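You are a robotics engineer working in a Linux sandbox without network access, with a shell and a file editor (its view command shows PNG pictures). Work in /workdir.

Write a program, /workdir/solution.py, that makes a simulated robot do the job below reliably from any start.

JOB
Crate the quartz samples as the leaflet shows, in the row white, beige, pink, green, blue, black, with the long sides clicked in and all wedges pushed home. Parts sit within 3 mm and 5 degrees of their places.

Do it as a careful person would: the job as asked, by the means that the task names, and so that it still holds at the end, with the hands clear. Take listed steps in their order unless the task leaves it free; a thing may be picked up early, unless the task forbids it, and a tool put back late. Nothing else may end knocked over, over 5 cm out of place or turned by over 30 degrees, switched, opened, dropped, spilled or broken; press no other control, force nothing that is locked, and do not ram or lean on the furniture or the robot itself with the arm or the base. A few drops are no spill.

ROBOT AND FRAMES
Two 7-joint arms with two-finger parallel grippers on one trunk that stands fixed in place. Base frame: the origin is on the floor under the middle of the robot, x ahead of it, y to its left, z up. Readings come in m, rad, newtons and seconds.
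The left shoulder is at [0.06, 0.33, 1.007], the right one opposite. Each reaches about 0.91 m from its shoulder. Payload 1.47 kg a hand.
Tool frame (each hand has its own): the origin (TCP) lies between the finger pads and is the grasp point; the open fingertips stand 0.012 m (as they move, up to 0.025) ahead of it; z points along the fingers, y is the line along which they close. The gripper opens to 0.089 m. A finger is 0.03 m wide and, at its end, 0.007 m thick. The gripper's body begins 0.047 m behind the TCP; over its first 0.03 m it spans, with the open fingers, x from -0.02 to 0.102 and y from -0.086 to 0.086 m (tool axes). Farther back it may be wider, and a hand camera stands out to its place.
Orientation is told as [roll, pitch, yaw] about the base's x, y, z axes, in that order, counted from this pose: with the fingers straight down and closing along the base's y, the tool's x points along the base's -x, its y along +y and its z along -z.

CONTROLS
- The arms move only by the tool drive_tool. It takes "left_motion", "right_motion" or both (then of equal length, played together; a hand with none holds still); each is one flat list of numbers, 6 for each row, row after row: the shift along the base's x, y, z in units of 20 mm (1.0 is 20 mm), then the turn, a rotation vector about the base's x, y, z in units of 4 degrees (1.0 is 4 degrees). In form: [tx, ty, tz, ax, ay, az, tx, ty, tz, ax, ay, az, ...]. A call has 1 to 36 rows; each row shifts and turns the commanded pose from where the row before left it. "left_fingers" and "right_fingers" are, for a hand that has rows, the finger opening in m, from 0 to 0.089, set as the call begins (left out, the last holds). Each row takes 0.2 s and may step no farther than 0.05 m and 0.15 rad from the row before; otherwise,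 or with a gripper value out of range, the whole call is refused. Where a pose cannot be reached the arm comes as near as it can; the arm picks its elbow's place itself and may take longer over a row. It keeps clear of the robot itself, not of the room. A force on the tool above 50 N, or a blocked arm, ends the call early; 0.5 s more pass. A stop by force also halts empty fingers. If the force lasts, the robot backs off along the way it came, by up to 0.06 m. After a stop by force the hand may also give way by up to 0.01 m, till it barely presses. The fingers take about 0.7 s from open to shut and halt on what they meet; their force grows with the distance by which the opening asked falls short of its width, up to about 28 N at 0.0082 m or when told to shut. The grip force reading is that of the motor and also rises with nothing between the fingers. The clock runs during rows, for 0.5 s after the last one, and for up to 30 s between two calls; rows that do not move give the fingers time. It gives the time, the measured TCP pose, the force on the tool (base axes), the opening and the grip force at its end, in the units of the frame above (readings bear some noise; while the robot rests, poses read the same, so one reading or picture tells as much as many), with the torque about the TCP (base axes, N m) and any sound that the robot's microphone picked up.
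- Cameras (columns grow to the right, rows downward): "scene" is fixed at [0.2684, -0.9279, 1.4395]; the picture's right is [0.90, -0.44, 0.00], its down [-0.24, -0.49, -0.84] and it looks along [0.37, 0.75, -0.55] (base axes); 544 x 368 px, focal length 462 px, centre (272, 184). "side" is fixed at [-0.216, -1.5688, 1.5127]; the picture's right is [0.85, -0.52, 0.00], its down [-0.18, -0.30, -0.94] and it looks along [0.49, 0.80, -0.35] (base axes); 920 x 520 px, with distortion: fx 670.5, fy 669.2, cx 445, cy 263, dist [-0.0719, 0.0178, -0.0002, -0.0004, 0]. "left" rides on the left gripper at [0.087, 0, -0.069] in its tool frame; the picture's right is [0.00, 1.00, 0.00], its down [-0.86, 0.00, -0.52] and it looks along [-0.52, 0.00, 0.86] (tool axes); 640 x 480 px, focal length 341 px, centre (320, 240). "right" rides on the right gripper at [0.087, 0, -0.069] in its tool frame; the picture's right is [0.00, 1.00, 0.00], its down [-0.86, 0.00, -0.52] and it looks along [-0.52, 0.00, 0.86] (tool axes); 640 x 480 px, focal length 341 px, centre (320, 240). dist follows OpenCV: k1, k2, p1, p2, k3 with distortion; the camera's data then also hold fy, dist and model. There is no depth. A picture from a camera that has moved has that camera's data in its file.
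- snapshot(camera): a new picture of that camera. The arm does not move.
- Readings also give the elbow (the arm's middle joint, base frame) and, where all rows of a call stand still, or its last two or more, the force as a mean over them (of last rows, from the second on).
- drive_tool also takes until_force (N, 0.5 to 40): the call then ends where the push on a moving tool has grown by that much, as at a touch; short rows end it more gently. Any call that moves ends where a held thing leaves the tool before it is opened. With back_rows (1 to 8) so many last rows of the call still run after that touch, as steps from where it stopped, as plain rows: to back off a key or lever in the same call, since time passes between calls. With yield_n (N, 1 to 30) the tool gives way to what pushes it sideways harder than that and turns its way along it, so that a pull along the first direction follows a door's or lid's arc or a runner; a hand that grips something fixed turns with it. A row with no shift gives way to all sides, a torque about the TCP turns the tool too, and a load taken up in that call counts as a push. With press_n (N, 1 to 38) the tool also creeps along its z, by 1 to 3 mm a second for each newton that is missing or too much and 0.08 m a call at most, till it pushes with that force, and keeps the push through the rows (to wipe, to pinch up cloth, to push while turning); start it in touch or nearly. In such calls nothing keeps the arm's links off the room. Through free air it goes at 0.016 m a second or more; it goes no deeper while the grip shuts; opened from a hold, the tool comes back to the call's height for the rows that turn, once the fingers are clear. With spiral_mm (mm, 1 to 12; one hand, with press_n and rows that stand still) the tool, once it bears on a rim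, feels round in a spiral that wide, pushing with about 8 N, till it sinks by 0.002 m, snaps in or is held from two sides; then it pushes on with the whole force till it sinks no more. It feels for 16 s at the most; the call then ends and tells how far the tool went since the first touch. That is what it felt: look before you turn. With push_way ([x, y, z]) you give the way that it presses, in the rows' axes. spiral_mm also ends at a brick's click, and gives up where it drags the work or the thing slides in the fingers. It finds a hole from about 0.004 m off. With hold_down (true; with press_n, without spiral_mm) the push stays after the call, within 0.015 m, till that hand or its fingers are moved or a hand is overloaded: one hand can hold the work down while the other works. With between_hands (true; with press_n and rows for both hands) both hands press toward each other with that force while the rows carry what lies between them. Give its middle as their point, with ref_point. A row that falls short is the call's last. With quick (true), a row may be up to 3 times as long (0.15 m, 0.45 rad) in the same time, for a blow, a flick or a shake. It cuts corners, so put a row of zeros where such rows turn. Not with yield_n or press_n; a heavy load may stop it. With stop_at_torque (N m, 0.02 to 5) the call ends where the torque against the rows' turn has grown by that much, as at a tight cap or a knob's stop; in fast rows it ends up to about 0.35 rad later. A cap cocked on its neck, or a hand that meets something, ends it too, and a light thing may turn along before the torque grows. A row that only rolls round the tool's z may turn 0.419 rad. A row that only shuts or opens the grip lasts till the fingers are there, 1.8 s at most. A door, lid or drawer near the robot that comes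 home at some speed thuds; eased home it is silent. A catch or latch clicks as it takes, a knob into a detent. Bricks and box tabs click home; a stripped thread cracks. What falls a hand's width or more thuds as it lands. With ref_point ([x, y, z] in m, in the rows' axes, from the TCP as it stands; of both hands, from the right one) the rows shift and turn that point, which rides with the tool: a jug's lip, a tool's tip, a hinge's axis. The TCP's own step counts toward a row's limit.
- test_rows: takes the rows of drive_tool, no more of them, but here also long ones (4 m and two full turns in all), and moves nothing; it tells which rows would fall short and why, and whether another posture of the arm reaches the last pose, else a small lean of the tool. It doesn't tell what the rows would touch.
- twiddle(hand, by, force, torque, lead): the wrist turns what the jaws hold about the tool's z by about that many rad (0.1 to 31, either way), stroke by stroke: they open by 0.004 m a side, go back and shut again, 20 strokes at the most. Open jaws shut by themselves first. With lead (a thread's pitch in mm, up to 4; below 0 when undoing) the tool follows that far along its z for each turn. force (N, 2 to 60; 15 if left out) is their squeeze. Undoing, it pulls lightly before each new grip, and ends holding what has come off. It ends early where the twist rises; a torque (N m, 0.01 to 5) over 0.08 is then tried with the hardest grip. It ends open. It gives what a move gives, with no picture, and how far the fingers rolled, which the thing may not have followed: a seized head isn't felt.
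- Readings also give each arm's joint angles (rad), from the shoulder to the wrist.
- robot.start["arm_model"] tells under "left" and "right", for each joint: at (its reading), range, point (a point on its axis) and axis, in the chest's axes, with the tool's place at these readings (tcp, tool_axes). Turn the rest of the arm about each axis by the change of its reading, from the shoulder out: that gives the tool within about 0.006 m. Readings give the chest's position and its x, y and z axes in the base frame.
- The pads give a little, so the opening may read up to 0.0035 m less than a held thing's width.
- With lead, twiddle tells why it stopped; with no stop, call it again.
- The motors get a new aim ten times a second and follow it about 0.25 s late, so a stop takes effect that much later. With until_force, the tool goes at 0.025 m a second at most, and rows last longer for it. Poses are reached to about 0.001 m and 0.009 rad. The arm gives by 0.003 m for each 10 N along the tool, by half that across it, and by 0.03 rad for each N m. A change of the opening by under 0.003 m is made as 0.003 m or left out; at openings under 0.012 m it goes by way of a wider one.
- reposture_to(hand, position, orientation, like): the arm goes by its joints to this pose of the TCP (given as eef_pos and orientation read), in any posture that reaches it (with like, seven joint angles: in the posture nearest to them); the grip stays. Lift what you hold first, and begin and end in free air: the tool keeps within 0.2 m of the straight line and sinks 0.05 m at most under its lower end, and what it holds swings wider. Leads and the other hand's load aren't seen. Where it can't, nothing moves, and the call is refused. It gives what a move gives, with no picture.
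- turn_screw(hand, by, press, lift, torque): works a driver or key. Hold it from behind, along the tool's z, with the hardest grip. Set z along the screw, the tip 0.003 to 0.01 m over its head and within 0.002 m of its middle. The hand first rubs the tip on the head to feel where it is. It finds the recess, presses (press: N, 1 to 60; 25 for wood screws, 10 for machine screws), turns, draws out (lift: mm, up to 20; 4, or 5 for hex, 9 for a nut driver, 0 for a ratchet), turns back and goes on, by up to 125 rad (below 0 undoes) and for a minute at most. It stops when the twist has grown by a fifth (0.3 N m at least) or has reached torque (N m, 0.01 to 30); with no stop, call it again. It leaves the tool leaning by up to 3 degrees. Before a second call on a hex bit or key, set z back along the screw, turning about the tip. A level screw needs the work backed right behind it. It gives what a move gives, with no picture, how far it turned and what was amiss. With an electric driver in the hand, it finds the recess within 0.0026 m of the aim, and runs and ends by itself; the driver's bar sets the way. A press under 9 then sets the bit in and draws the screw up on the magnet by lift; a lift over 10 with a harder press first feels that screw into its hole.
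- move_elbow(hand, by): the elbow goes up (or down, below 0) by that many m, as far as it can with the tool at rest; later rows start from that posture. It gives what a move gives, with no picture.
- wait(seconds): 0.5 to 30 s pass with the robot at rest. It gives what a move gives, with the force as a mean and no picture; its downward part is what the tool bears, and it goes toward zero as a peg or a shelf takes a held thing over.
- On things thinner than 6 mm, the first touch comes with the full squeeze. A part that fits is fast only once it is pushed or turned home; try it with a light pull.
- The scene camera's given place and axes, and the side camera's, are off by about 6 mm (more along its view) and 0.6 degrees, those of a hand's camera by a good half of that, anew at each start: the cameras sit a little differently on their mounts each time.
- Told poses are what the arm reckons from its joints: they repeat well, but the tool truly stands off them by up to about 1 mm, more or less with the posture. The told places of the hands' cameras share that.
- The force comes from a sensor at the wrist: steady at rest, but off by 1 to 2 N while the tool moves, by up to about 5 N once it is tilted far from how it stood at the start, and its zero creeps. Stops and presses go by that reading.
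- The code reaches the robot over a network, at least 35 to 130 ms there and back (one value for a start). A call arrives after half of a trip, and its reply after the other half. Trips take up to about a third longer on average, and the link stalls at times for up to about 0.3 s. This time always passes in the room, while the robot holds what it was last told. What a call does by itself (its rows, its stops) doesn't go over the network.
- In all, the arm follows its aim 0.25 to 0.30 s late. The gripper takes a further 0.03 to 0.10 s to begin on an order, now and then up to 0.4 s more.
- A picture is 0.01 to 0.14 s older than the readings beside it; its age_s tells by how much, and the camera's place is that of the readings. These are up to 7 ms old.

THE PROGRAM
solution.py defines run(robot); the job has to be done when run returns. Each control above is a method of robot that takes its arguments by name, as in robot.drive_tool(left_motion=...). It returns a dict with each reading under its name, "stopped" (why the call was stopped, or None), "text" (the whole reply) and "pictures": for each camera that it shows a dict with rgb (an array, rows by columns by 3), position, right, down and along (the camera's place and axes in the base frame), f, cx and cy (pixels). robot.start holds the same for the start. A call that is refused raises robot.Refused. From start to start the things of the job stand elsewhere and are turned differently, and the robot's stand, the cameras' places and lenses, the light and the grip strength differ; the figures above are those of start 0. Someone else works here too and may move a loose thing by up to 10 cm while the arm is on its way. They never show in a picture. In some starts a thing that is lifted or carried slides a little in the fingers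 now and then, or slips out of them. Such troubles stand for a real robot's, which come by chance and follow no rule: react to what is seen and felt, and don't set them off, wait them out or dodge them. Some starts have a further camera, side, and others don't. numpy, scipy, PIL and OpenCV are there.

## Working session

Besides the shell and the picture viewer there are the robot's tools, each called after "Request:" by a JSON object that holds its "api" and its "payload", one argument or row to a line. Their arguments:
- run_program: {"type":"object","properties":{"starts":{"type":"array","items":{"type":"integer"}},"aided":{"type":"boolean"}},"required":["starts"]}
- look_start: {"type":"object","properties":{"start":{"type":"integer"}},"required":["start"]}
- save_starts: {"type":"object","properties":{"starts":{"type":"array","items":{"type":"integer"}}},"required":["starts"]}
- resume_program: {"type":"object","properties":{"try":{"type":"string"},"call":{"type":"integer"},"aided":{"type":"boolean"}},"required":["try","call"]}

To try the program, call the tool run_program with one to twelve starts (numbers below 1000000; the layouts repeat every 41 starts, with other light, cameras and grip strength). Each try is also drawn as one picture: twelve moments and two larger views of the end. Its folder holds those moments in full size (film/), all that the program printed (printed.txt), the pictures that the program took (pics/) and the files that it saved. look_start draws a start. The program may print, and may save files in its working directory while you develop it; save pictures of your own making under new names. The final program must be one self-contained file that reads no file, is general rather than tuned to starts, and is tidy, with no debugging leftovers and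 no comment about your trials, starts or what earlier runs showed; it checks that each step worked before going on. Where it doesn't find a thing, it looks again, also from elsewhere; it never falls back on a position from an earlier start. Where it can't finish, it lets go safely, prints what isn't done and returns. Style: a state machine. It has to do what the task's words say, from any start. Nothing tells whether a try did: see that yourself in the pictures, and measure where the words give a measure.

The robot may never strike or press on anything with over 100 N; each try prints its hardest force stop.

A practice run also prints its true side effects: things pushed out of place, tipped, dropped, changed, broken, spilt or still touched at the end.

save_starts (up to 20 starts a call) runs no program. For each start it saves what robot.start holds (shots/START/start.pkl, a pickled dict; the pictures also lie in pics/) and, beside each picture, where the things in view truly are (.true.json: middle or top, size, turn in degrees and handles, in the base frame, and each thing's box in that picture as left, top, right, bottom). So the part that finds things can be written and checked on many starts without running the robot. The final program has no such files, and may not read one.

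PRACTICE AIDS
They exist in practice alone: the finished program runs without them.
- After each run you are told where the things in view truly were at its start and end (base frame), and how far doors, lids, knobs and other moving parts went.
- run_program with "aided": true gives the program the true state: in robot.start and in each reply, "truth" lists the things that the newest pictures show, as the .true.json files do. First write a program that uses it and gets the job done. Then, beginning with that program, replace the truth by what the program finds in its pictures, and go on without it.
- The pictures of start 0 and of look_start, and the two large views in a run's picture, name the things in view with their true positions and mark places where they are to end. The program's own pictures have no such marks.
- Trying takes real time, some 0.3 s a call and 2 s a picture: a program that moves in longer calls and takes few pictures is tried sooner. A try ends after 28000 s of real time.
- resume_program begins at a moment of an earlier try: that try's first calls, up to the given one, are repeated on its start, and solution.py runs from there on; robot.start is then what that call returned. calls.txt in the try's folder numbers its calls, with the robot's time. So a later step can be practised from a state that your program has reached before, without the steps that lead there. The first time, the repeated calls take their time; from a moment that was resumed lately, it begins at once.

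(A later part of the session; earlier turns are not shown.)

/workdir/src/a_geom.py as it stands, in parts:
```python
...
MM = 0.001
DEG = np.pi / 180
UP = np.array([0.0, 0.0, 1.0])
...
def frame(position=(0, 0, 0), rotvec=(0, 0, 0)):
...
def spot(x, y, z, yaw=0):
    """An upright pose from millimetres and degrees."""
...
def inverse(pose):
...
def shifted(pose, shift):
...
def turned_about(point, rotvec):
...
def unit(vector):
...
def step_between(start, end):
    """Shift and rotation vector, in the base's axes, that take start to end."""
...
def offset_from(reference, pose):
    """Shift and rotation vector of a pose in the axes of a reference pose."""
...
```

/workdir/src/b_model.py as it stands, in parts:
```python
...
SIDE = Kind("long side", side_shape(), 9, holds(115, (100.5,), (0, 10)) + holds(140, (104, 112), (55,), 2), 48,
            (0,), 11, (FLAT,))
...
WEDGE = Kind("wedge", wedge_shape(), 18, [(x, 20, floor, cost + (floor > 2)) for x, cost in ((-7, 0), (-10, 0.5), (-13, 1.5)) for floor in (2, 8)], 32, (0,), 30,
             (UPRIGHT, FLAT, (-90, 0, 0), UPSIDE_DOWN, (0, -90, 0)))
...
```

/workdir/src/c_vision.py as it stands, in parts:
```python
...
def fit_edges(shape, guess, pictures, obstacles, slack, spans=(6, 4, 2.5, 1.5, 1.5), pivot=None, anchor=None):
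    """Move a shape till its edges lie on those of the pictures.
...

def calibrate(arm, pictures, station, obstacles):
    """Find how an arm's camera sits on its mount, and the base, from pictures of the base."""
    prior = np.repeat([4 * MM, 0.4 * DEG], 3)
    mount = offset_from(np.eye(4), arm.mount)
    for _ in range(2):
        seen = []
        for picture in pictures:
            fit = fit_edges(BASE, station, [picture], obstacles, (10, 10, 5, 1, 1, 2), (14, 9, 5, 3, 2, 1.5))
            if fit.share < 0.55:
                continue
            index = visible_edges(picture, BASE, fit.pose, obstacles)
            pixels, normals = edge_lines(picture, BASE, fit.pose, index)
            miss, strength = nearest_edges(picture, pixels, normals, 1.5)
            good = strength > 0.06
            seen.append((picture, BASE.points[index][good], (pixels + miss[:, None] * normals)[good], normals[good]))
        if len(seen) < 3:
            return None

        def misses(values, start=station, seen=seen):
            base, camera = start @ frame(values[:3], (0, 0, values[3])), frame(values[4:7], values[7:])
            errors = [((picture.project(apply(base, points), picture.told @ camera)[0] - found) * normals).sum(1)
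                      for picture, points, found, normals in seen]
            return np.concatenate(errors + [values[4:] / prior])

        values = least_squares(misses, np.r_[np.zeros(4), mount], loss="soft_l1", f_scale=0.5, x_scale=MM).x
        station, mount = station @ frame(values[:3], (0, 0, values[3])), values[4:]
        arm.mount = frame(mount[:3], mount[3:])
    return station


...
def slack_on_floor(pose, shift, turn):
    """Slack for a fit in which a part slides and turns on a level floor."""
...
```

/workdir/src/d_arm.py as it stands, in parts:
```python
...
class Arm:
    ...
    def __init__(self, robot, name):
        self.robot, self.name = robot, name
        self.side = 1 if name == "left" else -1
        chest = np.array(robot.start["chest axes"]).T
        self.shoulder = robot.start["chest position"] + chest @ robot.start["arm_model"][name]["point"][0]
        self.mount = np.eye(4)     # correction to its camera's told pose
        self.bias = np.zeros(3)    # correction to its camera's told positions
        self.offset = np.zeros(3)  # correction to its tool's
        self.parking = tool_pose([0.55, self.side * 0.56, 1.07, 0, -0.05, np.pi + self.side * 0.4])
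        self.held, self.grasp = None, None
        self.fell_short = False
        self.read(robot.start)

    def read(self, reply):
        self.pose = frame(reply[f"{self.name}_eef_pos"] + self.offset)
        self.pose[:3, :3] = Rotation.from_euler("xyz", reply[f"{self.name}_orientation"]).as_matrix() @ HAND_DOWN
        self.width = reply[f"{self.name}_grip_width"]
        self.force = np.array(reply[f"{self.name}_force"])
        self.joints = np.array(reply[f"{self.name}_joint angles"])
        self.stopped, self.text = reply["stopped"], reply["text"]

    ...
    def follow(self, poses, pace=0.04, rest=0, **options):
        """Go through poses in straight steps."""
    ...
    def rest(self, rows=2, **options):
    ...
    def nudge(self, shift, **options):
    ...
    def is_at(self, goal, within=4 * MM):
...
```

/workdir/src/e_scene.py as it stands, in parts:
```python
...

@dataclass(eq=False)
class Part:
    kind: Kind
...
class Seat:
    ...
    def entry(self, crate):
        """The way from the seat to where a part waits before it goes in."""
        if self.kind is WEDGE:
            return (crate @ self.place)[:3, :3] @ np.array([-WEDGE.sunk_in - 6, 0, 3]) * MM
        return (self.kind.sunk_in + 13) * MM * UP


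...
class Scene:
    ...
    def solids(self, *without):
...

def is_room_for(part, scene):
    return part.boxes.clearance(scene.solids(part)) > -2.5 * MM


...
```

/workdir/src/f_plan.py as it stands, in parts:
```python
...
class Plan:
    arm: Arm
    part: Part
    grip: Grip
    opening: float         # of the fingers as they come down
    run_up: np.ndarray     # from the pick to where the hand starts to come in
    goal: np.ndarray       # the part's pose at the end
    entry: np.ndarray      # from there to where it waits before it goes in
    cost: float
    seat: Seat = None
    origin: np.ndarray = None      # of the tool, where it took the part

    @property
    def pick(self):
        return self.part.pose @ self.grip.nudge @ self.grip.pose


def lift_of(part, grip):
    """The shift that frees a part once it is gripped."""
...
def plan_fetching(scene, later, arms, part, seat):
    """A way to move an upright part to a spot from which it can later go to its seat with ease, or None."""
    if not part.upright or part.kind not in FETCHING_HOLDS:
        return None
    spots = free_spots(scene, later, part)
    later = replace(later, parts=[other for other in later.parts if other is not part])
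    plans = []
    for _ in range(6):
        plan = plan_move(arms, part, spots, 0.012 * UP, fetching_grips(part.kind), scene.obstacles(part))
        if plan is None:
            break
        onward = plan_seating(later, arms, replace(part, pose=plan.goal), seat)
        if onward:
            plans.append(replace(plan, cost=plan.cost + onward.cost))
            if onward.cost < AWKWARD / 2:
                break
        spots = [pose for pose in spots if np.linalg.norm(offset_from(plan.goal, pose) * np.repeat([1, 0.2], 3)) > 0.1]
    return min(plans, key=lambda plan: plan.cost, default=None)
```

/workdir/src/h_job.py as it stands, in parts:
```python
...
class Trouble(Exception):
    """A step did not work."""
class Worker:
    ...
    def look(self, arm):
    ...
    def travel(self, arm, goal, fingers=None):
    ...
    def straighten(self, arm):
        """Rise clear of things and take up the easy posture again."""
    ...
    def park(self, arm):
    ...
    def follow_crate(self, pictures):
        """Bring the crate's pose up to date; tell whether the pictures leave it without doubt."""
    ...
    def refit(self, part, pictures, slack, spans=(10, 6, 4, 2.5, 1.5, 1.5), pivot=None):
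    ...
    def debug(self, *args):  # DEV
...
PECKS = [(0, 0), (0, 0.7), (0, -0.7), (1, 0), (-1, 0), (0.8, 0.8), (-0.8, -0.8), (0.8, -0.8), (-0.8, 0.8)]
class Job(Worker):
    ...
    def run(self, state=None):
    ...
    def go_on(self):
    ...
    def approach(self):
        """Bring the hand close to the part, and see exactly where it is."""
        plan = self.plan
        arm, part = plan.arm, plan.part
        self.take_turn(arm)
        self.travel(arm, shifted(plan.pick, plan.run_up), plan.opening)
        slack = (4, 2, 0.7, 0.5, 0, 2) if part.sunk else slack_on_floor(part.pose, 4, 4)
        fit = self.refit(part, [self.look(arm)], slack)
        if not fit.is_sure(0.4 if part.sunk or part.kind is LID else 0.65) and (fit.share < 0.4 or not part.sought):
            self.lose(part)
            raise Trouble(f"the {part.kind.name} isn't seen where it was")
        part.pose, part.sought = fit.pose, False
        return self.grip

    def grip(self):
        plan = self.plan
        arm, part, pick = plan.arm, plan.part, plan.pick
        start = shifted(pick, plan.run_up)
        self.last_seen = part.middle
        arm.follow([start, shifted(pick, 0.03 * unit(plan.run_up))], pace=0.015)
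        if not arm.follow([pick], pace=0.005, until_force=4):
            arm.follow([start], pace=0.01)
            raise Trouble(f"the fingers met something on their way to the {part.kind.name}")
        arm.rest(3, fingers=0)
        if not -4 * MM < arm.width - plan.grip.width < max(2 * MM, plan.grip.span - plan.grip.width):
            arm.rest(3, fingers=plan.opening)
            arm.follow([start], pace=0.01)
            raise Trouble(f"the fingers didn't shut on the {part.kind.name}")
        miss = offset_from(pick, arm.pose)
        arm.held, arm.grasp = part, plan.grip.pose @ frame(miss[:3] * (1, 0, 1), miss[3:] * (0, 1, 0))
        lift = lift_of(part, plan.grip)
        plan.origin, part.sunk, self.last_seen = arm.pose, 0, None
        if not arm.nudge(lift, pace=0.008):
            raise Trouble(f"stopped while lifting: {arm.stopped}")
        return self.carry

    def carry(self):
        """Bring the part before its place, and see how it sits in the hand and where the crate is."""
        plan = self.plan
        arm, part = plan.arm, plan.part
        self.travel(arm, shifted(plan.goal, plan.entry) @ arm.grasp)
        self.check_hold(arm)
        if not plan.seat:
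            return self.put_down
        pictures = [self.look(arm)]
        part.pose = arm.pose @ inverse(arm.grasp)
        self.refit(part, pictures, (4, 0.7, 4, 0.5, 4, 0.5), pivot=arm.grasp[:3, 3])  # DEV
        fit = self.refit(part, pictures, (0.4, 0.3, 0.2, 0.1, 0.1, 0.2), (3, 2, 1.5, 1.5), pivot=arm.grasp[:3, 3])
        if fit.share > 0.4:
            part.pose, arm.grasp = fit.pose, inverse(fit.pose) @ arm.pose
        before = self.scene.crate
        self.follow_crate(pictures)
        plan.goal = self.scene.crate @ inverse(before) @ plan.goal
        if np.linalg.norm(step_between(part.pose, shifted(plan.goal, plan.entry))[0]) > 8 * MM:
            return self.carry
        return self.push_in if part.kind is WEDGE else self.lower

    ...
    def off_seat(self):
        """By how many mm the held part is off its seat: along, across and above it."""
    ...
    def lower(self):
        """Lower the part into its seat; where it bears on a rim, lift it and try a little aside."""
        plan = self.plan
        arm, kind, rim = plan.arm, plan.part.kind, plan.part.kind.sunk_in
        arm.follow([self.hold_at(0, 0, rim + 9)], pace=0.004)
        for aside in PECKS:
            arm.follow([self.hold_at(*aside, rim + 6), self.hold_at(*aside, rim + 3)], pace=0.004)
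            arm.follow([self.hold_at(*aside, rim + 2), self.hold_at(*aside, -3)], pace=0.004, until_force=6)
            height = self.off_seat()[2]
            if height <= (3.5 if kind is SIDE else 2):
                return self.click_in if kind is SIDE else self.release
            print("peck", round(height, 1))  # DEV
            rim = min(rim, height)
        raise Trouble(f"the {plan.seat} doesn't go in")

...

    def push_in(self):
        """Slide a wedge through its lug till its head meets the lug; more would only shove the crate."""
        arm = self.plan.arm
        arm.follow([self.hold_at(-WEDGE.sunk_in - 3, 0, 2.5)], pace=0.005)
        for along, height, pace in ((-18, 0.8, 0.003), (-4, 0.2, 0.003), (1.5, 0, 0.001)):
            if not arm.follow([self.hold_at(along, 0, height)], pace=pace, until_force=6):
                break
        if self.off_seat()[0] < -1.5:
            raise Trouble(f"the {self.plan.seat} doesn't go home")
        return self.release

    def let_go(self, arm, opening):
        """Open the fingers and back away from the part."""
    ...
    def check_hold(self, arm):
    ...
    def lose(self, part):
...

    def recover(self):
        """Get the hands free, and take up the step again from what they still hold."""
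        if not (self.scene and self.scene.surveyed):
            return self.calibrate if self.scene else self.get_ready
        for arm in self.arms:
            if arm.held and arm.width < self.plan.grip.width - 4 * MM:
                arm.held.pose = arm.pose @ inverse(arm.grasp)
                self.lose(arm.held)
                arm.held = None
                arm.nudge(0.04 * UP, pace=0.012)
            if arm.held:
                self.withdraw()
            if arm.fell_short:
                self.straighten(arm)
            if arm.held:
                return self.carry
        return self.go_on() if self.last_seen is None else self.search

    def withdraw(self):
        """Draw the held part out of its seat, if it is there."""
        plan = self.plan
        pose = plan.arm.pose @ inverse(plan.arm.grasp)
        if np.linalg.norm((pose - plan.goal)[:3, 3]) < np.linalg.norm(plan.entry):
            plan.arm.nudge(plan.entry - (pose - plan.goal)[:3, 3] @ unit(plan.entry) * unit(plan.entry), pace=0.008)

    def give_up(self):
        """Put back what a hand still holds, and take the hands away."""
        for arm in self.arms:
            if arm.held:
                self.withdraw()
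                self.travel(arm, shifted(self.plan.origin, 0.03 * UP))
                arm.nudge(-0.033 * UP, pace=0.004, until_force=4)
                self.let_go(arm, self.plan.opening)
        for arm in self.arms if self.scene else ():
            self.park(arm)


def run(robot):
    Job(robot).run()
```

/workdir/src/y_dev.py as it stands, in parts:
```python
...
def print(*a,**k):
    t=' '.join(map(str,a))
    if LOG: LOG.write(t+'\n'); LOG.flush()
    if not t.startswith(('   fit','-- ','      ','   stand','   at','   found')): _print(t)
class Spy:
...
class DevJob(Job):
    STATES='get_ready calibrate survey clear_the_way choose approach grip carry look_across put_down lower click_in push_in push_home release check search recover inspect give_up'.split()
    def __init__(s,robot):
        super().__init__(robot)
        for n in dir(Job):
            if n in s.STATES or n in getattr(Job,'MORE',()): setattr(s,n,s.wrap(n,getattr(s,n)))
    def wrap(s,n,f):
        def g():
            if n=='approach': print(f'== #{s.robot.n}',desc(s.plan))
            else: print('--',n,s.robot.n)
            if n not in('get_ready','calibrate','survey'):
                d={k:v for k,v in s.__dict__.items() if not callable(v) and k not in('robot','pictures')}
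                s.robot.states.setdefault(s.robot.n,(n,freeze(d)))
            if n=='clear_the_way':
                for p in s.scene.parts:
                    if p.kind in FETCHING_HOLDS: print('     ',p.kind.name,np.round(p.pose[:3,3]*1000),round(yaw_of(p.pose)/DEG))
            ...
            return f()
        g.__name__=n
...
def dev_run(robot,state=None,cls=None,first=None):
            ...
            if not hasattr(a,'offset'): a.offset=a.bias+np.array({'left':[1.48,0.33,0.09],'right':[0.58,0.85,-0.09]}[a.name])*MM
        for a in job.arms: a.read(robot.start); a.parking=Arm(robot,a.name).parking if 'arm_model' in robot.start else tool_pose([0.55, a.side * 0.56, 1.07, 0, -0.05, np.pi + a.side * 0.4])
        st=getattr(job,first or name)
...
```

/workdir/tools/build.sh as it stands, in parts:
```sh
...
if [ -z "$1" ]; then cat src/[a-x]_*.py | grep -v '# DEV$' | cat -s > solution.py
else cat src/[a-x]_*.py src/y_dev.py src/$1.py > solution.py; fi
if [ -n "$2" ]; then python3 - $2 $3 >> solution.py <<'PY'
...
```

```bash
cd /workdir && python3 - <<'E'
import re
def sub(path, old, new, count=1):
    s=open(path).read(); assert s.count(old)>=1,(path,old); open(path,'w').write(s.replace(old,new,count))
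H='src/h_job.py'
sub('src/d_arm.py','''        self.fell_short = False
        self.read(robot.start)''','''        self.fell_short, self.snapped = False, False
        self.read(robot.start)''')
sub('src/d_arm.py','''        self.stopped, self.text = reply["stopped"], reply["text"]''','''        self.stopped = reply["stopped"]
        self.snapped = self.snapped or "snap" in reply["text"]''')
sub('src/d_arm.py','''        self.force = np.array(reply[f"{self.name}_force"])\n''','')
sub('src/e_scene.py','''        return (self.kind.sunk_in + 13) * MM * UP''','''        return (self.kind.sunk_in + HOVER) * MM * UP''')
sub('src/e_scene.py','''@dataclass(eq=False)
class Part:''','''HOVER = 13                 # mm over its rim at which a part waits before it goes in


@dataclass(eq=False)
class Part:''')
sub('src/f_plan.py','''    origin: np.ndarray = None      # of the tool, where it took the part''','''    origin: Part = None    # the part as it stood when it was taken''')
sub('src/f_plan.py','spots, 0.012 * UP,','spots, HOVER * MM * UP,')
sub('src/c_vision.py','''def calibrate(arm''','''def fit_in_hand(shape, pose, grasp, pictures, obstacles):
    """Fit a held part, which may have slid down or turned between the fingers."""
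    pivot = grasp[:3, 3]
    kept = fit_edges(shape, pose, pictures, obstacles, (0.4, 0.3, 0.2, 0.1, 0.1, 0.2), (3, 2, 1.5, 1.5), pivot)
    guesses = [shifted(pose @ turned_about(pivot, (0, turn * DEG, 0)), -drop * MM * UP)
               for drop, turn in itertools.product((0, 3, 6, 10, 14), (0, -3, 3, -7, 7))]
    slid = max((fit_edges(shape, guess, pictures, obstacles, (1, 0.4, 3, 0.1, 3, 0.2), (8, 5, 3, 2, 1.5, 1.5), pivot)
                for guess in guesses), key=lambda fit: fit.share * min(fit.count / (0.8 * kept.count + 1), 1))
    slide = offset_from(pose @ frame(pivot), slid.pose @ frame(pivot))
    far = np.linalg.norm(slide[:3]) + 0.04 * abs(slide[4]) > 2.2 * MM
    print("   fit hand", round(kept.share, 2), kept.count, "slid", round(slid.share, 2), slid.count, np.round(slide / np.repeat([MM, DEG], 3), 1)[[0, 2, 4]], "SLID" * int(far and slid.share > kept.share + 0.12))  # DEV
    return slid if far and slid.share > kept.share + 0.12 else kept


def calibrate(arm''')
sub(H,'''        if not arm.follow([pick], pace=0.005, until_force=4):
            arm.follow([start], pace=0.01)
            raise Trouble(f"the fingers met something on their way to the {part.kind.name}")
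''','''        if not arm.follow([pick], pace=0.005, until_force=4):
            if not arm.is_at(pick, 3.5 * MM):
                arm.follow([start], pace=0.01)
                raise Trouble(f"the fingers met something on their way to the {part.kind.name}")
            arm.nudge(MM * UP)
''')
sub(H,'''        arm.held, arm.grasp = part, plan.grip.pose @ frame(miss[:3] * (1, 0, 1), miss[3:] * (0, 1, 0))
        lift = lift_of(part, plan.grip)
        plan.origin, part.sunk, self.last_seen = arm.pose, 0, None
''','''        arm.held, arm.snapped = part, False
        arm.grasp = plan.grip.pose @ frame(miss[:3] * (1, 0, 1), miss[3:] * (0, 1, 0))
        lift = lift_of(part, plan.grip)
        plan.origin, part.sunk, self.last_seen = replace(part), 0, None
''')
s=open(H).read()
a=s.index('    def carry(self):'); b=s.index('    def push_in(self):')
s=s[:a]+'''    def see_hold(self):
        """Take a picture, and bring up to date how the part sits in the hand."""
        arm, part = self.plan.arm, self.plan.part
        self.check_hold(arm)
        pictures = [self.look(arm)]
        part.pose = arm.pose @ inverse(arm.grasp)
        fit = fit_in_hand(part.kind.shape, part.pose, arm.grasp, pictures, self.scene.solids(part))
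        self.debug("part", pictures, part, part.pose, fit)  # DEV
        if fit.share > 0.4:
            part.pose, arm.grasp = fit.pose, inverse(fit.pose) @ arm.pose
        return pictures

    def carry(self):
        """Bring the part before its place, and see how it sits in the hand and where the crate is."""
        plan = self.plan
        self.travel(plan.arm, shifted(plan.goal, plan.entry) @ plan.arm.grasp)
        pictures = self.see_hold()
        if not plan.seat:
            return self.put_down
        before = self.scene.crate
        self.follow_crate(pictures)
        plan.goal = self.scene.crate @ inverse(before) @ plan.goal
        if np.linalg.norm(step_between(plan.part.pose, shifted(plan.goal, plan.entry))[0]) > 4 * MM:
            return self.carry
        return self.push_in if plan.part.kind is WEDGE else self.lower

    def hold_at(self, along, across, height):
        """The tool's pose with the held part so many mm off its place."""
        return self.plan.goal @ spot(along, across, height) @ self.plan.arm.grasp

    def off_place(self):
        """By how many mm the held part is off its place: along, across and above it."""
        arm = self.plan.arm
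        self.check_hold(arm)
        print("   at", np.round(offset_from(self.plan.goal, arm.pose @ inverse(arm.grasp)) / np.repeat([MM, DEG], 3), 1))  # DEV
        return offset_from(self.plan.goal, arm.pose @ inverse(arm.grasp))[:3] / MM

    def sink(self, enough):
        """Lower the part to within so many mm of its place; where it bears on a rim, lift it and try a little aside."""
        arm, rim = self.plan.arm, self.plan.entry[2] / MM - HOVER
        arm.follow([self.hold_at(0, 0, rim + 9)], pace=0.004, until_force=6)
        for aside in PECKS:
            arm.follow([self.hold_at(*aside, rim + 6), self.hold_at(*aside, rim + 3)], pace=0.004)
            arm.follow([self.hold_at(*aside, rim + 2), self.hold_at(*aside, -4)], pace=0.004, until_force=6)
            if self.off_place()[2] > enough and aside in PECKS[::4]:
                self.see_hold()
            height = self.off_place()[2]
            if height <= enough:
                return
            print("peck", round(height, 1))  # DEV
            rim = min(rim, height)
        raise Trouble(f"the {arm.held.kind.name} doesn't go in")

    def put_down(self):
        """Set the part down on the bench, or back in its stand."""
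        plan = self.plan
        part, depth = plan.part, plan.entry[2] / MM - HOVER
        self.sink(12)
        self.let_go(plan.arm, plan.grip.span + 0.01)
        part.pose, part.sunk, part.fetched = shifted(plan.goal, (part.pose - plan.goal)[:3, 3] * (1, 1, 0)), round(depth), True
        fit = self.refit(part, [self.look(plan.arm)], slack_of(part, 8, 15))
        if fit.share > 0.4:
            part.pose = fit.pose
        return self.go_on()

    def lower(self):
        self.sink(4)
        return self.click_in if self.plan.part.kind is SIDE else self.release

    def click_in(self):
        """Press a long side down harder and harder, till it is heard to snap in."""
        arm = self.plan.arm
        for force in (16, 24, 31, 38, 38):
            if not arm.snapped:
                arm.rest(6, press_n=force, yield_n=2, push_way=[0, 0, -1])
                self.off_place()  # DEV
        arm.rest(4, press_n=2, yield_n=2, push_way=[0, 0, -1])
        if not arm.snapped:
            raise Trouble(f"the {self.plan.seat} doesn't click in")
        return self.release

'''+s[b:]
s=s.replace('self.off_seat()','self.off_place()')
s=s.replace('''        slack = (4, 2, 0.7, 0.5, 0, 2) if part.sunk else slack_on_floor(part.pose, 4, 4)
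        fit = self.refit(part, [self.look(arm)], slack)
''','''        fit = self.refit(part, [self.look(arm)], slack_of(part, 4, 4))
''')
a=s.index('    def recover(self):'); b=s.index('def run(robot)')
s=s[:a]+'''    def recover(self):
        """Get the hands free, so that the step can be tried anew."""
        if not (self.scene and self.scene.surveyed):
            return self.calibrate if self.scene else self.get_ready
        for arm in self.arms:
            if arm.held and arm.width < self.plan.grip.width - 4 * MM:
                arm.held.pose = arm.pose @ inverse(arm.grasp)
                self.lose(arm.held)
                arm.held = None
                arm.nudge(0.04 * UP, pace=0.012)
            if arm.held:
                self.withdraw()
            if arm.fell_short:
                self.straighten(arm)
            if arm.held:
                return self.put_back
        return self.go_on() if self.last_seen is None else self.search

    def withdraw(self):
        """Draw the held part out of its seat, if it is there."""
        plan = self.plan
        miss = (plan.arm.pose @ inverse(plan.arm.grasp) - plan.goal)[:3, 3]
        if np.linalg.norm(miss) < np.linalg.norm(plan.entry):
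            plan.arm.nudge(plan.entry - miss @ unit(plan.entry) * unit(plan.entry), pace=0.008)

    def put_back(self):
        """Return the part to where it was taken from."""
        origin = self.plan.origin
        self.plan = replace(self.plan, seat=None, goal=origin.pose, entry=(origin.sunk + HOVER) * MM * UP)
        return self.carry

    def give_up(self):
        """Put back what a hand still holds, and take the hands away."""
        if self.plan and self.plan.arm.held:
            self.withdraw()
            self.put_back()()
            self.put_down()
        for arm in self.arms if self.scene else ():
            self.park(arm)


'''+s[b:]
open(H,'w').write(s)
sub('src/e_scene.py','''def is_room_for(''','''def slack_of(part, shift, turn):
    """Slack for a fit of a part that stands in a stand or lies free."""
    return (shift, 2, 0.7, 0.5, 0, 2) if part.sunk else slack_on_floor(part.pose, shift, turn)


def is_room_for(''')
sub('src/y_dev.py',"carry look_across put_down","carry put_back put_down")
sub('src/y_dev.py',"        for a in job.arms: a.read(robot.start)","        for a in job.arms: a.snapped=getattr(a,'snapped',False); a.read(robot.start)")
sub('src/y_dev.py',"    if not t.startswith(('   fit',","    if 'SLID' in t or not t.startswith(('   fit',")
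E
grep -n "arm.force\|arm.text\|\.force" src/*.py | head; tools/build.sh z_run
```

```text
src/z_exp1.py:12:            print(d,mmdeg(offset_from(plan.goal, arm.pose @ inverse(arm.grasp))).round(1),arm.force)
src/z_exp1.py:23:            arm.rest(5,fingers=w); print(w,arm.width,arm.force,[l for l in arm.text.split('\n') if 'heard' in l or 'right_grasp' in l]); s.tr('  p')
src/z_exp2.py:60:                arm.follow([shifted(arm.pose,14*MM*UP)],pace=0.001,until_force=40 if arm.force[2]>36 else max(1,arm.force[2])+4); where('pulled')
2025 solution.py
```

```bash
cd /workdir && sed -i 's/plan.entry))\[0\]) > 4 \* MM:/plan.entry))[0]) > 8 * MM:/' src/h_job.py && tools/build.sh z_run
```

```text
2025 solution.py
```

Request:
{"api": "run_program", "payload": {
  "starts": [12,0,29]
}}

```text
start 12: the program ran to its end; ended at 877 s after 457 calls; force stops 0; side effects: none; picture: runs/020_start12/film.png
truly, at the start (base frame, m): notched comb middle [0.45, -0.03, 0.766], turned -90.0 degrees; short crate end middle [0.512, 0.28, 0.798], turned 0.0 degrees; padded batten middle [0.651, 0.236, 0.747], turned 0.0 degrees; notched comb middle [0.494, -0.03, 0.766], turned -90.0 degrees; short crate end middle [0.688, 0.28, 0.798], turned 0.0 degrees; padded batten middle [0.844, 0.078, 0.747], turned -66.0 degrees; white quartz sample middle [0.625, -0.245, 0.786], turned -90.0 degrees; beige quartz sample middle [0.475, -0.245, 0.786], turned -90.0 degrees; pink quartz sample middle [0.725, -0.245, 0.786], turned -90.0 degrees; green quartz sample middle [0.525, -0.245, 0.786], turned -90.0 degrees; blue quartz sample middle [0.675, -0.245, 0.786], turned -90.0 degrees; black quartz sample middle [0.575, -0.245, 0.786], turned -90.0 degrees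; slotted crate lid middle [0.643, -0.427, 0.753], turned -166.0 degrees; red crate wedge middle [0.443, 0.171, 0.75], turned -2.0 degrees; red crate wedge middle [0.672, 0.406, 0.75], turned -85.0 degrees; red crate wedge middle [0.649, 0.148, 0.75], turned 83.0 degrees
truly, at the end (base frame, m): notched comb middle [0.599, -0.03, 0.785], turned -90.0 degrees; short crate end middle [0.625, 0.075, 0.828], turned 0.0 degrees; padded batten middle [0.599, -0.029, 0.872], turned 90.0 degrees; notched comb middle [0.651, -0.03, 0.785], turned -90.0 degrees; short crate end middle [0.625, -0.135, 0.828], turned 0.0 degrees; padded batten middle [0.651, -0.029, 0.872], turned 90.0 degrees; white quartz sample middle [0.626, 0.052, 0.824], turned 180.0 degrees; beige quartz sample middle [0.626, 0.02, 0.824], turned 180.0 degrees; pink quartz sample middle [0.626, -0.014, 0.824], turned 180.0 degrees; green quartz sample middle [0.625, -0.046, 0.824], turned 0.0 degrees; blue quartz sample middle [0.626, -0.079, 0.824], turned 0.0 degrees; black quartz sample middle [0.626, -0.112, 0.824], turned 0.0 degrees; slotted crate lid middle [0.625, -0.03, 0.894], turned -90.0 degrees; red crate wedge middle [0.443, 0.171, 0.75], turned -2.0 degrees; red crate wedge middle [0.672, 0.406, 0.75], turned -85.0 degrees; red crate wedge middle [0.649, 0.148, 0.75], turned 83.0 degrees
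peck 7.2
peck 7.2
peck 6.7
peck 7.1
peck 8.6
peck 6.9
   fit hand 0.5 71 slid 0.64 68 [ 0.9 -1.9 -4.2] SLID
peck 4.4
Trouble in lower: the long side doesn't go in
   fit hand 0.66 76 slid 0.78 68 [0.6 2.8 1.7] SLID
== #267 far long side: left tilt24 lean0 tw0 x-6 z128 open33 cost1.4
   fit hand 0.44 61 slid 0.63 68 [-0.  -4.2 -0.8] SLID
   #284 t=529 l6 n=24 n=2 way=[ 0  0 -1] [678.6 -23.1 893.6] F=[-1.8, 0.0, 20.6] w=9.2 heard: snap
== #288 near long side: left tilt8 lean0 tw0 x8 z126 open33 cost0.6
   #302 t=564 l6 n=24 n=2 way=[ 0  0 -1] [571.6 -37.2 891.4] F=[-0.8, 0.4, 21.5] w=9.2 heard: snap
== #306 right end: left tilt24 lean0 tw0 x-6 z117 open33 cost2.0
== #321 left end: left tilt0 lean0 tw0 x0 z114 open33 cost0.7
   #328 t=614 l4  [511.6 279.3 887.9] F=[0.2, 0.0, -0.1] w=0.0 row 4 : the held thing left the tool
Trouble in grip: stopped while lifting: stopped in row 4 (left hand): the held thing left the tool; the commanded pose is now the measured one
== #337 left end: left tilt0 lean0 tw0 x0 z114 open33 cost0.7
== #351 far batten: left tilt16 lean0 tw0 x-4 z30 open36 cost1.1
Trouble in approach: the batten isn't seen where it was
== #359 far batten: left tilt-16 lean0 tw0 x4 z30 open36 cost1.1
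second look
== #378 near batten: left tilt-8 lean0 tw0 x2 z28 open28 cost0.9
Trouble in approach: the batten isn't seen where it was
== #387 near batten: left tilt-8 lean0 tw0 x2 z28 open28 cost0.8
second look
== #406 lid: right tilt0 lean0 tw0 x0 z35 open41 cost0.1
== #421 far right wedge: right tilt-16 lean0 tw0 x-6 z29 open42 cost1.5
   fit hand 0.5 38 slid 0.84 38 [ 0.9 -2.9 -1. ] SLID
Trouble in push_in: the far right wedge doesn't go home
== #440 far right wedge: right tilt-16 lean0 tw0 x-6 z29 open42 cost1.6
== #455 far left wedge: left tilt-24 lean0 tw0 x-2 z36 open34 cost2.7
Trouble in approach: there is no free way
== #457 far left wedge: left tilt-24 lean0 tw0 x-2 z36 open34 cost2.7
Trouble in approach: there is no free way
== #457 far left wedge: left tilt-24 lean0 tw0 x-2 z36 open34 cost2.7
Trouble in approach: there is no free way
== #457 far left wedge: left tilt-24 lean0 tw0 x-2 z36 open34 cost2.7
Trouble in approach: there is no free way
== #457 far left wedge: left tilt-24 lean0 tw0 x-2 z36 open34 cost2.7
Trouble in approach: there is no free way
== #457 far left wedge: left tilt-24 lean0 tw0 x-2 z36 open34 cost2.7
Trouble in approach: there is no free way
Not done: far left wedge, near right wedge, near left wedge.
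real 948.9917271137238

start 0: the program ran to its end; ended at 821 s after 387 calls; force stops 0; side effects: none; picture: runs/020_start0/film.png
truly, at the start (base frame, m): notched comb middle [0.5, -0.03, 0.766], turned -90.0 degrees; short crate end middle [0.562, 0.28, 0.798], turned 0.0 degrees; padded batten middle [0.695, 0.234, 0.747], turned -2.0 degrees; notched comb middle [0.544, -0.03, 0.766], turned -90.0 degrees; short crate end middle [0.738, 0.28, 0.798], turned 0.0 degrees; padded batten middle [0.657, 0.16, 0.747], turned -7.0 degrees; white quartz sample middle [0.675, -0.245, 0.786], turned -90.0 degrees; beige quartz sample middle [0.525, -0.245, 0.786], turned -90.0 degrees; pink quartz sample middle [0.775, -0.245, 0.786], turned -90.0 degrees; green quartz sample middle [0.575, -0.245, 0.786], turned -90.0 degrees; blue quartz sample middle [0.725, -0.245, 0.786], turned -90.0 degrees; black quartz sample middle [0.625, -0.245, 0.786], turned -90.0 degrees; slotted crate lid middle [0.716, -0.453, 0.753], turned 109.0 degrees; red crate wedge middle [0.863, 0.032, 0.75], turned 137.0 degrees; red crate wedge middle [0.507, 0.124, 0.75], turned 173.0 degrees; red crate wedge middle [0.702, 0.486, 0.75], turned 31.0 degrees
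truly, at the end (base frame, m): notched comb middle [0.649, -0.03, 0.785], turned -90.0 degrees; short crate end middle [0.562, 0.28, 0.798], turned 0.0 degrees; padded batten middle [0.695, 0.234, 0.747], turned -2.0 degrees; notched comb middle [0.701, -0.03, 0.785], turned -90.0 degrees; short crate end middle [0.738, 0.28, 0.798], turned 0.0 degrees; padded batten middle [0.657, 0.16, 0.747], turned -7.0 degrees; white quartz sample middle [0.676, 0.052, 0.824], turned -180.0 degrees; beige quartz sample middle [0.676, 0.019, 0.824], turned 180.0 degrees; pink quartz sample middle [0.677, -0.014, 0.824], turned 180.0 degrees; green quartz sample middle [0.675, -0.047, 0.824], turned 180.0 degrees; blue quartz sample middle [0.676, -0.08, 0.824], turned -180.0 degrees; black quartz sample middle [0.676, -0.112, 0.824], turned 0.0 degrees; slotted crate lid middle [0.716, -0.453, 0.753], turned 109.0 degrees; red crate wedge middle [0.611, 0.437, 0.75], turned 90.0 degrees; red crate wedge middle [0.507, 0.124, 0.75], turned 173.0 degrees; red crate wedge middle [0.702, 0.486, 0.75], turned 31.0 degrees
0.5, 0.8, 0.4] w=88.9 stops so far: 1
   #342 t=691 r8  [ 551.7 -558.2 1068.3] F=[-0.3, 1.2, 0.4] w=88.9 stops so far: 1
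   #343 t=698 l31 fingers=0.089 [ 517.2    3.6 1033.4] F=[-0.2, 0.5, -0.6] w=88.9 stops so far: 1
   #345 t=704 l27 fingers=0.089 [ 522.   161.4 1062.6] F=[-0.4, -0.1, 0.0] w=88.9 stops so far: 1
   #347 t=709 l22 fingers=0.089 [ 649.3  290.4 1028.4] F=[-1.0, -0.1, -0.9] w=88.9 stops so far: 1
   #349 t=713 l13 fingers=0.089 [ 662.3  176.2 1025.8] F=[-0.4, 0.2, 0.3] w=88.9 stops so far: 1
   #351 t=718 l23 fingers=0.089 [ 729.3  126.4 1060.4] F=[-0.6, 0.1, 0.2] w=88.9 stops so far: 1
   #353 t=722 l18 fingers=0.089 [ 660.8   98.8 1035.3] F=[-0.4, 0.1, 0.0] w=88.9 stops so far: 1
   #355 t=725 l11 fingers=0.089 [ 692.6  361.3 1054.6] F=[-0.4, 0.1, -0.2] w=88.9 stops so far: 1
   #357 t=731 l24 fingers=0.089 [ 706.9  389.6 1060.6] F=[-0.3, 0.4, 0.3] w=88.9 stops so far: 1
   #359 t=736 l20 fingers=0.089 [ 708.6  437.9 1059.3] F=[-0.2, 0.4, -0.2] w=88.9 stops so far: 1
   #361 t=738 l9 fingers=0.089 [ 563.9  580.2 1028.5] F=[-0.7, -0.1, -0.3] w=88.9 stops so far: 1
   #363 t=743 l22 fingers=0.089 [ 517.7  404.7 1060.1] F=[-0.5, 0.3, 0.0] w=88.9 stops so far: 1
   #365 t=749 l27 fingers=0.089 [ 589.9  265.9 1034.4] F=[-0.4, 0.4, -1.1] w=88.9 stops so far: 1
   #367 t=756 l28  [ 551.6  562.  1070.6] F=[-0.6, 0.1, -0.2] w=88.9 stops so far: 1
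   #368 t=762 r31 fingers=0.089 [ 527.   -36.1 1032.7] F=[-0.7, 0.8, 0.1] w=88.9 stops so far: 1
   #370 t=769 r27 fingers=0.089 [ 520.  -194.2 1058.8] F=[-0.1, 1.3, 0.7] w=88.9 stops so far: 1
   #372 t=774 r22 fingers=0.089 [ 637.4 -332.8 1027.3] F=[0.1, 1.4, 0.6] w=88.9 stops so far: 1
   #374 t=776 r9 fingers=0.089 [ 692.4 -236.  1033. ] F=[-0.1, 1.1, 0.3] w=88.9 stops so far: 1
   #376 t=781 r18 fingers=0.089 [ 737.4 -179.9 1059.1] F=[-0.5, 1.2, 0.5] w=88.9 stops so far: 1
   #378 t=786 r25 fingers=0.089 [ 714.9 -155.3 1053.3] F=[-0.1, 1.2, 0.4] w=88.9 stops so far: 1
   #381 t=790 r11 fingers=0.089 [ 661.8 -423.5 1067.2] F=[0.0, 0.9, 0.5] w=88.9 stops so far: 1
   #383 t=796 r26 fingers=0.089 [ 608.4 -441.9 1060.5] F=[-0.6, 1.1, 0.5] w=88.9 stops so far: 1
   #385 t=801 r20 fingers=0.089 [ 604.1 -488.2 1057.1] F=[-0.5, 1.2, 0.6] w=88.9 stops so far: 1
   #387 t=821 r18  [ 551.8 -557.  1068.5] F=[-0.4, 1.5, 0.8] w=88.9 stops so far: 1
Not done: near long side, right end, left end, far batten, near batten, lid, far right wedge, far left wedge, near right wedge, near left wedge.
real 866.5304431915283

start 29: the program ran to its end; ended at 829 s after 422 calls; force stops 0; side effects: none; picture: runs/020_start29/film.png
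truly, at the start (base frame, m): notched comb middle [0.5, -0.03, 0.766], turned -90.0 degrees; short crate end middle [0.562, 0.28, 0.798], turned 0.0 degrees; padded batten middle [0.81, 0.17, 0.747], turned 179.0 degrees; notched comb middle [0.544, -0.03, 0.766], turned -90.0 degrees; short crate end middle [0.738, 0.28, 0.798], turned 0.0 degrees; padded batten middle [0.791, 0.231, 0.747], turned 9.0 degrees; white quartz sample middle [0.675, -0.245, 0.786], turned -90.0 degrees; beige quartz sample middle [0.525, -0.245, 0.786], turned -90.0 degrees; pink quartz sample middle [0.775, -0.245, 0.786], turned -90.0 degrees; green quartz sample middle [0.575, -0.245, 0.786], turned -90.0 degrees; blue quartz sample middle [0.725, -0.245, 0.786], turned -90.0 degrees; black quartz sample middle [0.625, -0.245, 0.786], turned -90.0 degrees; slotted crate lid middle [0.65, -0.422, 0.753], turned 9.0 degrees; red crate wedge middle [0.886, 0.037, 0.75], turned -133.0 degrees; red crate wedge middle [0.509, 0.112, 0.75], turned -19.0 degrees; red crate wedge middle [0.546, -0.16, 0.75], turned -80.0 degrees
truly, at the end (base frame, m): notched comb middle [0.648, -0.03, 0.785], turned -90.0 degrees; short crate end middle [0.675, 0.074, 0.828], turned 0.0 degrees; padded batten middle [0.7, -0.03, 0.872], turned 90.0 degrees; notched comb middle [0.7, -0.031, 0.785], turned -90.0 degrees; short crate end middle [0.673, -0.135, 0.828], turned 0.0 degrees; padded batten middle [0.648, -0.03, 0.872], turned -90.0 degrees; white quartz sample middle [0.674, 0.052, 0.824], turned 179.0 degrees; beige quartz sample middle [0.675, 0.019, 0.824], turned 180.0 degrees; pink quartz sample middle [0.676, -0.014, 0.824], turned 179.0 degrees; green quartz sample middle [0.675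, -0.047, 0.824], turned 180.0 degrees; blue quartz sample middle [0.674, -0.08, 0.824], turned 180.0 degrees; black quartz sample middle [0.674, -0.113, 0.824], turned -1.0 degrees; slotted crate lid middle [0.674, -0.03, 0.894], turned 90.0 degrees; red crate wedge middle [0.617, 0.188, 0.75], turned 135.0 degrees; red crate wedge middle [0.547, 0.157, 0.75], turned -134.0 degrees; red crate wedge middle [0.509, 0.112, 0.75], turned -19.0 degrees
0 lean0 tw0 x0 z45 open33 cost0.1
peck 9.7
== #105 white sample: right tilt16 lean0 tw0 x-3 z79 open36 cost0.8
== #119 beige sample: right tilt16 lean0 tw0 x-3 z79 open36 cost0.4
== #133 pink sample: right tilt16 lean0 tw0 x-3 z79 open36 cost4.9
== #147 green sample: right tilt8 lean0 tw0 x-1 z78 open36 cost0.1
== #161 blue sample: right tilt8 lean0 tw0 x-1 z78 open36 cost0.3
== #175 black sample: right tilt0 lean0 tw0 x-0 z76 open36 cost0.1
== #190 far long side: left tilt40 lean0 tw0 x-8 z127 open33 cost5.3
   #204 t=420 l6 n=16 n=2 way=[ 0  0 -1] [728.1 -21.9 892.4] F=[-0.3, -0.3, 12.5] w=8.8 heard: snap
== #208 near long side: left tilt16 lean0 tw0 x6 z127 open33 cost0.7
   #221 t=453 l6 n=16 n=2 way=[ 0  0 -1] [620.9 -35.5 892.9] F=[0.0, -0.4, 11.9] w=9.1 heard: snap
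== #225 right end: left tilt32 lean0 tw0 x-7 z117 open33 cost3.2
   fit hand 0.42 64 slid 0.58 63 [ 0.2 -5.3  3.1] SLID
peck 48.3
peck 47.3
peck 45.7
peck 43.8
== #248 left end: left tilt8 lean0 tw0 x-2 z115 open33 cost1.0
== #263 far batten: left tilt32 lean0 tw0 x-6 z30 open36 cost3.3
   fit hand 0.63 23 slid 0.91 23 [ 0.2 -2.  -1.5] SLID
== #277 near batten: left tilt24 lean0 tw0 x15 z30 open36 cost1.8
== #291 lid: right tilt16 lean0 tw0 x-4 z38 open41 cost0.9
== #306 far right wedge: right tilt-24 lean0 tw0 x-5 z36 open42 cost3.4
   fit hand 0.77 40 slid 0.94 40 [ 1.2 -3.2 -1.5] SLID
Trouble in push_in: the far right wedge doesn't go home
== #325 far right wedge: right tilt-24 lean0 tw0 x-5 z36 open42 cost3.7
   fit hand 0.72 40 slid 0.95 39 [ 0.5 -2.7 -1.8] SLID
Trouble in push_in: the far right wedge doesn't go home
   fit hand 0.4 39 slid 0.8 39 [1.1 0.1 3.2] SLID
== #345 far right wedge: right tilt-24 lean0 tw0 x-5 z36 open42 cost3.7
   fit hand 0.64 39 slid 0.92 39 [ 0.2 -2.3 -2.1] SLID
Trouble in push_in: the far right wedge doesn't go home
== #364 far right wedge: right tilt-24 lean0 tw0 x-5 z36 open42 cost3.6
   fit hand 0.62 40 slid 0.91 39 [-0.1 -2.3 -2.1] SLID
Trouble in push_in: the far right wedge doesn't go home
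== #383 far right wedge: right tilt-24 lean0 tw0 x-5 z36 open42 cost3.6
   fit hand 0.69 40 slid 0.94 40 [ 0.4 -2.4 -2.1] SLID
Trouble in push_in: the far right wedge doesn't go home
== #402 far right wedge: right tilt-24 lean0 tw0 x-5 z36 open42 cost3.5
   fit hand 0.58 39 slid 0.92 39 [ 0.1 -2.1 -2.7] SLID
Trouble in push_in: the far right wedge doesn't go home
Not done: far right wedge, far left wedge, near right wedge, near left wedge.
real 889.0287418365479
```

```bash
cd /workdir && grep -v "stops so far" runs/020_start0/printed.txt | cut -c1-170 | tail -22; grep -n -A26 "near long side: " runs/020_start0/log.txt | cut -c1-200 | head -50
```

```text
peck 4.1
   fit hand 0.45 86 slid 0.68 82 [ 1.2 -2.   1.9] SLID
Trouble in click_in: the far long side doesn't click in
   fit hand 0.34 86 slid 0.52 84 [ 1.   0.6 -6.4] SLID
== #227 far long side: left tilt40 lean0 tw0 x-8 z127 open33 cost5.1
== #245 near long side: left tilt8 lean0 tw0 x8 z126 open33 cost0.7
peck 10.3
peck 9.1
peck 8.6
peck 6.5
   fit hand 0.14 60 slid 0.31 77 [  1.1 -13.2  -7.5] SLID
peck 6.3
peck 6.2
peck 6.2
peck 6.1
   fit hand 0.14 60 slid 0.31 80 [ -1.6 -15.3  11.3] SLID
peck 6.2
Trouble in lower: the long side doesn't go in
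== #287 near long side: left tilt16 lean0 tw0 x6 z127 open33 cost0.7
Trouble in approach: the long side isn't seen where it was
Not done: near long side, right end, left end, far batten, near batten, lid, far right wedge, far left wedge, near right wedge, near left wedge.
real 866.5304431915283
467:== #245 near long side: left tilt8 lean0 tw0 x8 z126 open33 cost0.7
468-   #246 t=479 l26 fingers=0.033 [650.6 370.3 932.2] F=[-0.1, 0.1, 0.0] w=33.1 stops so far: 1 g=0.1 T=[-0.01, -0.02, -0.02] J=[ 36  26 -47  99  24  56 -20]
469-   #246 t=479 l26 fingers=0.033 [650.6 370.3 932.2] F=[-0.1, 0.1, 0.0] w=33.1 stops so far: 1
470-   fit part [ 3.  -0.6  0.4 -0.2 -0.   0.1] share 0.41 n 152 doubt [0.1 0.3 0.3 0.3 0.  0.1]
471--- grip 247
472-   #248 t=480 l4  [656.7 368.8 904.2] F=[-0.2, 0.1, 0.1] w=33.1 stops so far: 1 g=0.0 T=[-0.02, -0.04, -0.01] J=[ 34  29 -45 100  26  53 -20]
473-   #248 t=480 l4  [656.7 368.8 904.2] F=[-0.2, 0.1, 0.1] w=33.1 stops so far: 1
474-   #249 t=482 l7 force=4 [661.6 369.6 874.4] F=[0.0, 0.1, 0.1] w=33.1 stops so far: 1 g=0.1 T=[-0.01, -0.02, -0.02] J=[ 33  33 -44 100  30  50 -23]
475-   #249 t=482 l7 force=4 [661.6 369.6 874.4] F=[0.0, 0.1, 0.1] w=33.1 stops so far: 1
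476-   #250 t=484 l3 fingers=0.0 [661.4 369.8 874.3] F=[-0.6, 0.1, 0.1] w=9.0 stops so far: 1 g=27.9 T=[0.01, -0.04, -0.01] J=[ 33  33 -44 100  30  50 -23]
477-   #250 t=484 l3 fingers=0.0 [661.4 369.8 874.3] F=[-0.6, 0.1, 0.1] w=9.0 stops so far: 1
478-   #251 t=485 l4  [661.3 369.6 902.3] F=[-0.1, -0.2, -1.6] w=9.0 stops so far: 1 g=27.7 T=[0.02, -0.08, -0.01] J=[ 34  30 -45  99  28  53 -21]
479-   #251 t=485 l4  [661.3 369.6 902.3] F=[-0.1, -0.2, -1.6] w=9.0 stops so far: 1
480--- carry 251
481-   #252 t=486.6 move_elbow pos=[661.3 369.9 901.9] left J=[ 10  24 -17 100   9  49 -10] None
482-   #253 t=495 l36  [577.9   4.8 960.9] F=[-0.3, -0.4, -1.4] w=9.0 stops so far: 1 g=27.9 T=[0.02, -0.05, 0.01] J=[ 33  16  -4 104  16  44 -76]
483-   #253 t=495 l36  [577.9   4.8 960.9] F=[-0.3, -0.4, -1.4] w=9.0 stops so far: 1
484-   #254 t=497 l9  [620.8 -39.5 915. ] F=[-0.1, 0.2, -1.5] w=9.0 stops so far: 1 g=28.1 T=[-0.07, -0.03, 0.01] J=[ 35  40  -5  70  11  66 -64]
485-   #254 t=497 l9  [620.8 -39.5 915. ] F=[-0.1, 0.2, -1.5] w=9.0 stops so far: 1
486-   fit hand 0.25 61 slid 0.35 57 [ 1.2 -3.6 -1.6] 
487-   fit part [-0.1 -0.1 -0.   0.   0.  -0. ] share 0.25 n 61 doubt [0.2 0.2 0.2 0.1 0.1 0.1]
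488-   fit crate [-0.3 -0.1  1.3 -0.  -0.   0.3] share 0.57 n 252 doubt [0.1 0.1 0.1 0.  0.  0.1] crate-station [-0.1 -0.1  0.4  0.2]
489--- lower 255
490-   #256 t=498 l1 force=6 [620.7 -39.4 914. ] F=[-0.1, -0.2, -1.7] w=9.0 stops so far: 1 g=27.3 T=[-0.02, -0.03, 0.0] J=[ 34  40  -5  69  11  67 -63]
491-   #256 t=498 l1 force=6 [620.7 -39.4 914. ] F=[-0.1, -0.2, -1.7] w=9.0 stops so far: 1
492-   #257 t=500 l2  [620.7 -39.6 906.9] F=[-0.2, -0.2, -1.4] w=9.0 stops so far: 1 g=27.9 T=[0.0, -0.05, 0.01] J=[ 35  41  -5  70  11  65 -63]
493-   #257 t=500 l2  [620.7 -39.6 906.9] F=[-0.2, -0.2, -1.4] w=9.0 stops so far: 1
--
588:== #287 near long side: left tilt16 lean0 tw0 x6 z127 open33 cost0.7
589-   #288 t=544 l4 fingers=0.033 [642.7 369.3 933.1] F=[-0.2, 0.2, 0.2] w=32.8 stops so far: 1 g=0.1 T=[-0.03, -0.03, -0.04] J=[ 21  14 -26 111  12  40 -12]
590-   #288 t=544 l4 fingers=0.033 [642.7 369.3 933.1] F=[-0.2, 0.2, 0.2] w=32.8 stops so far: 1
591-   fit part [ 1.5 -0.3  0.4 -0.1  0.  -0.2] share 0.35 n 156 doubt [0.2 0.3 0.3 0.3 0.  0.1]
592-Trouble in approach: the long side isn't seen where it was
593--- recover 289
594--- search 289
595-   #290 t=550 l26 fingers=0.089 [637.7 251.1 986.2] F=[-0.1, 0.5, -0.8] w=88.9 stops so far: 1 g=0.0 T=[-0.03, -0.03, -0.02] J=[  23   28   -9   78  -17   82 -122]
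596-   #290 t=550 l26 fingers=0.089 [637.7 251.1 986.2] F=[-0.1, 0.5, -0.8] w=88.9 stops so far: 1
597-   #292 t=556 l27 fingers=0.089 [574.2 363.4 942. ] F=[0.1, 0.0, 0.4] w=88.9 stops so far: 1 g=0.0 T=[0.0, 0.03, -0.03] J=[ 18  -3 -22 134  -3  25   2]
598-   #292 t=556 l27 fingers=0.089 [574.2 363.4 942. ] F=[0.1, 0.0, 0.4] w=88.9 stops so far: 1
599-   #294 t=562 l22 fingers=0.089 [635.8 496.8 983.1] F=[-0.7, -0.6, -0.3] w=88.9 stops so far: 1 g=0.1 T=[0.08, -0.11, 0.05] J=[ -2  36 -34  70  38  91  76]
600-   #294 t=562 l22 fingers=0.089 [635.8 496.8 983.1] F=[-0.7, -0.6, -0.3] w=88.9 stops so far: 1
601-   fit crate [-0.5  0.4 -0.5 -0.  -0.  -0.4] share 0.60 n 453 doubt [0.2 0.9 0.3 0.  0.  0.1] crate-station [-0.7  0.3 -0.1 -0.1]
602-   stand long side 0.07 862
603-   stand long side 0.24 965
604--- choose 295
605--- search 295
606-   #296 t=565.5 move_elbow pos=[635.9 496.8 983.4] left J=[ -8  34 -25  70  33  89  78] None
607-   #297 t=571 l25 fingers=0.089 [ 521.4  161.  1060.9] F=[-0.1, 0.1, 0.2] w=88.9 stops so far: 1 g=0.1 T=[0.0, -0.01, -0.03] J=[ 20 -15   0 126   0  45   0]
608-   #297 t=571 l25 fingers=0.089 [ 521.4  161.  1060.9] F=[-0.1, 0.1, 0.2] w=88.9 stops so far: 1
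609-   #299 t=574 l9 fingers=0.089 [ 729.5  126.1 1060.8] F=[-0.3, -0.2, 0.2] w=88.9 stops so far: 1 g=0.1 T=[0.04, -0.04, -0.01] J=[18 27 -1 74  1 55  0]
```

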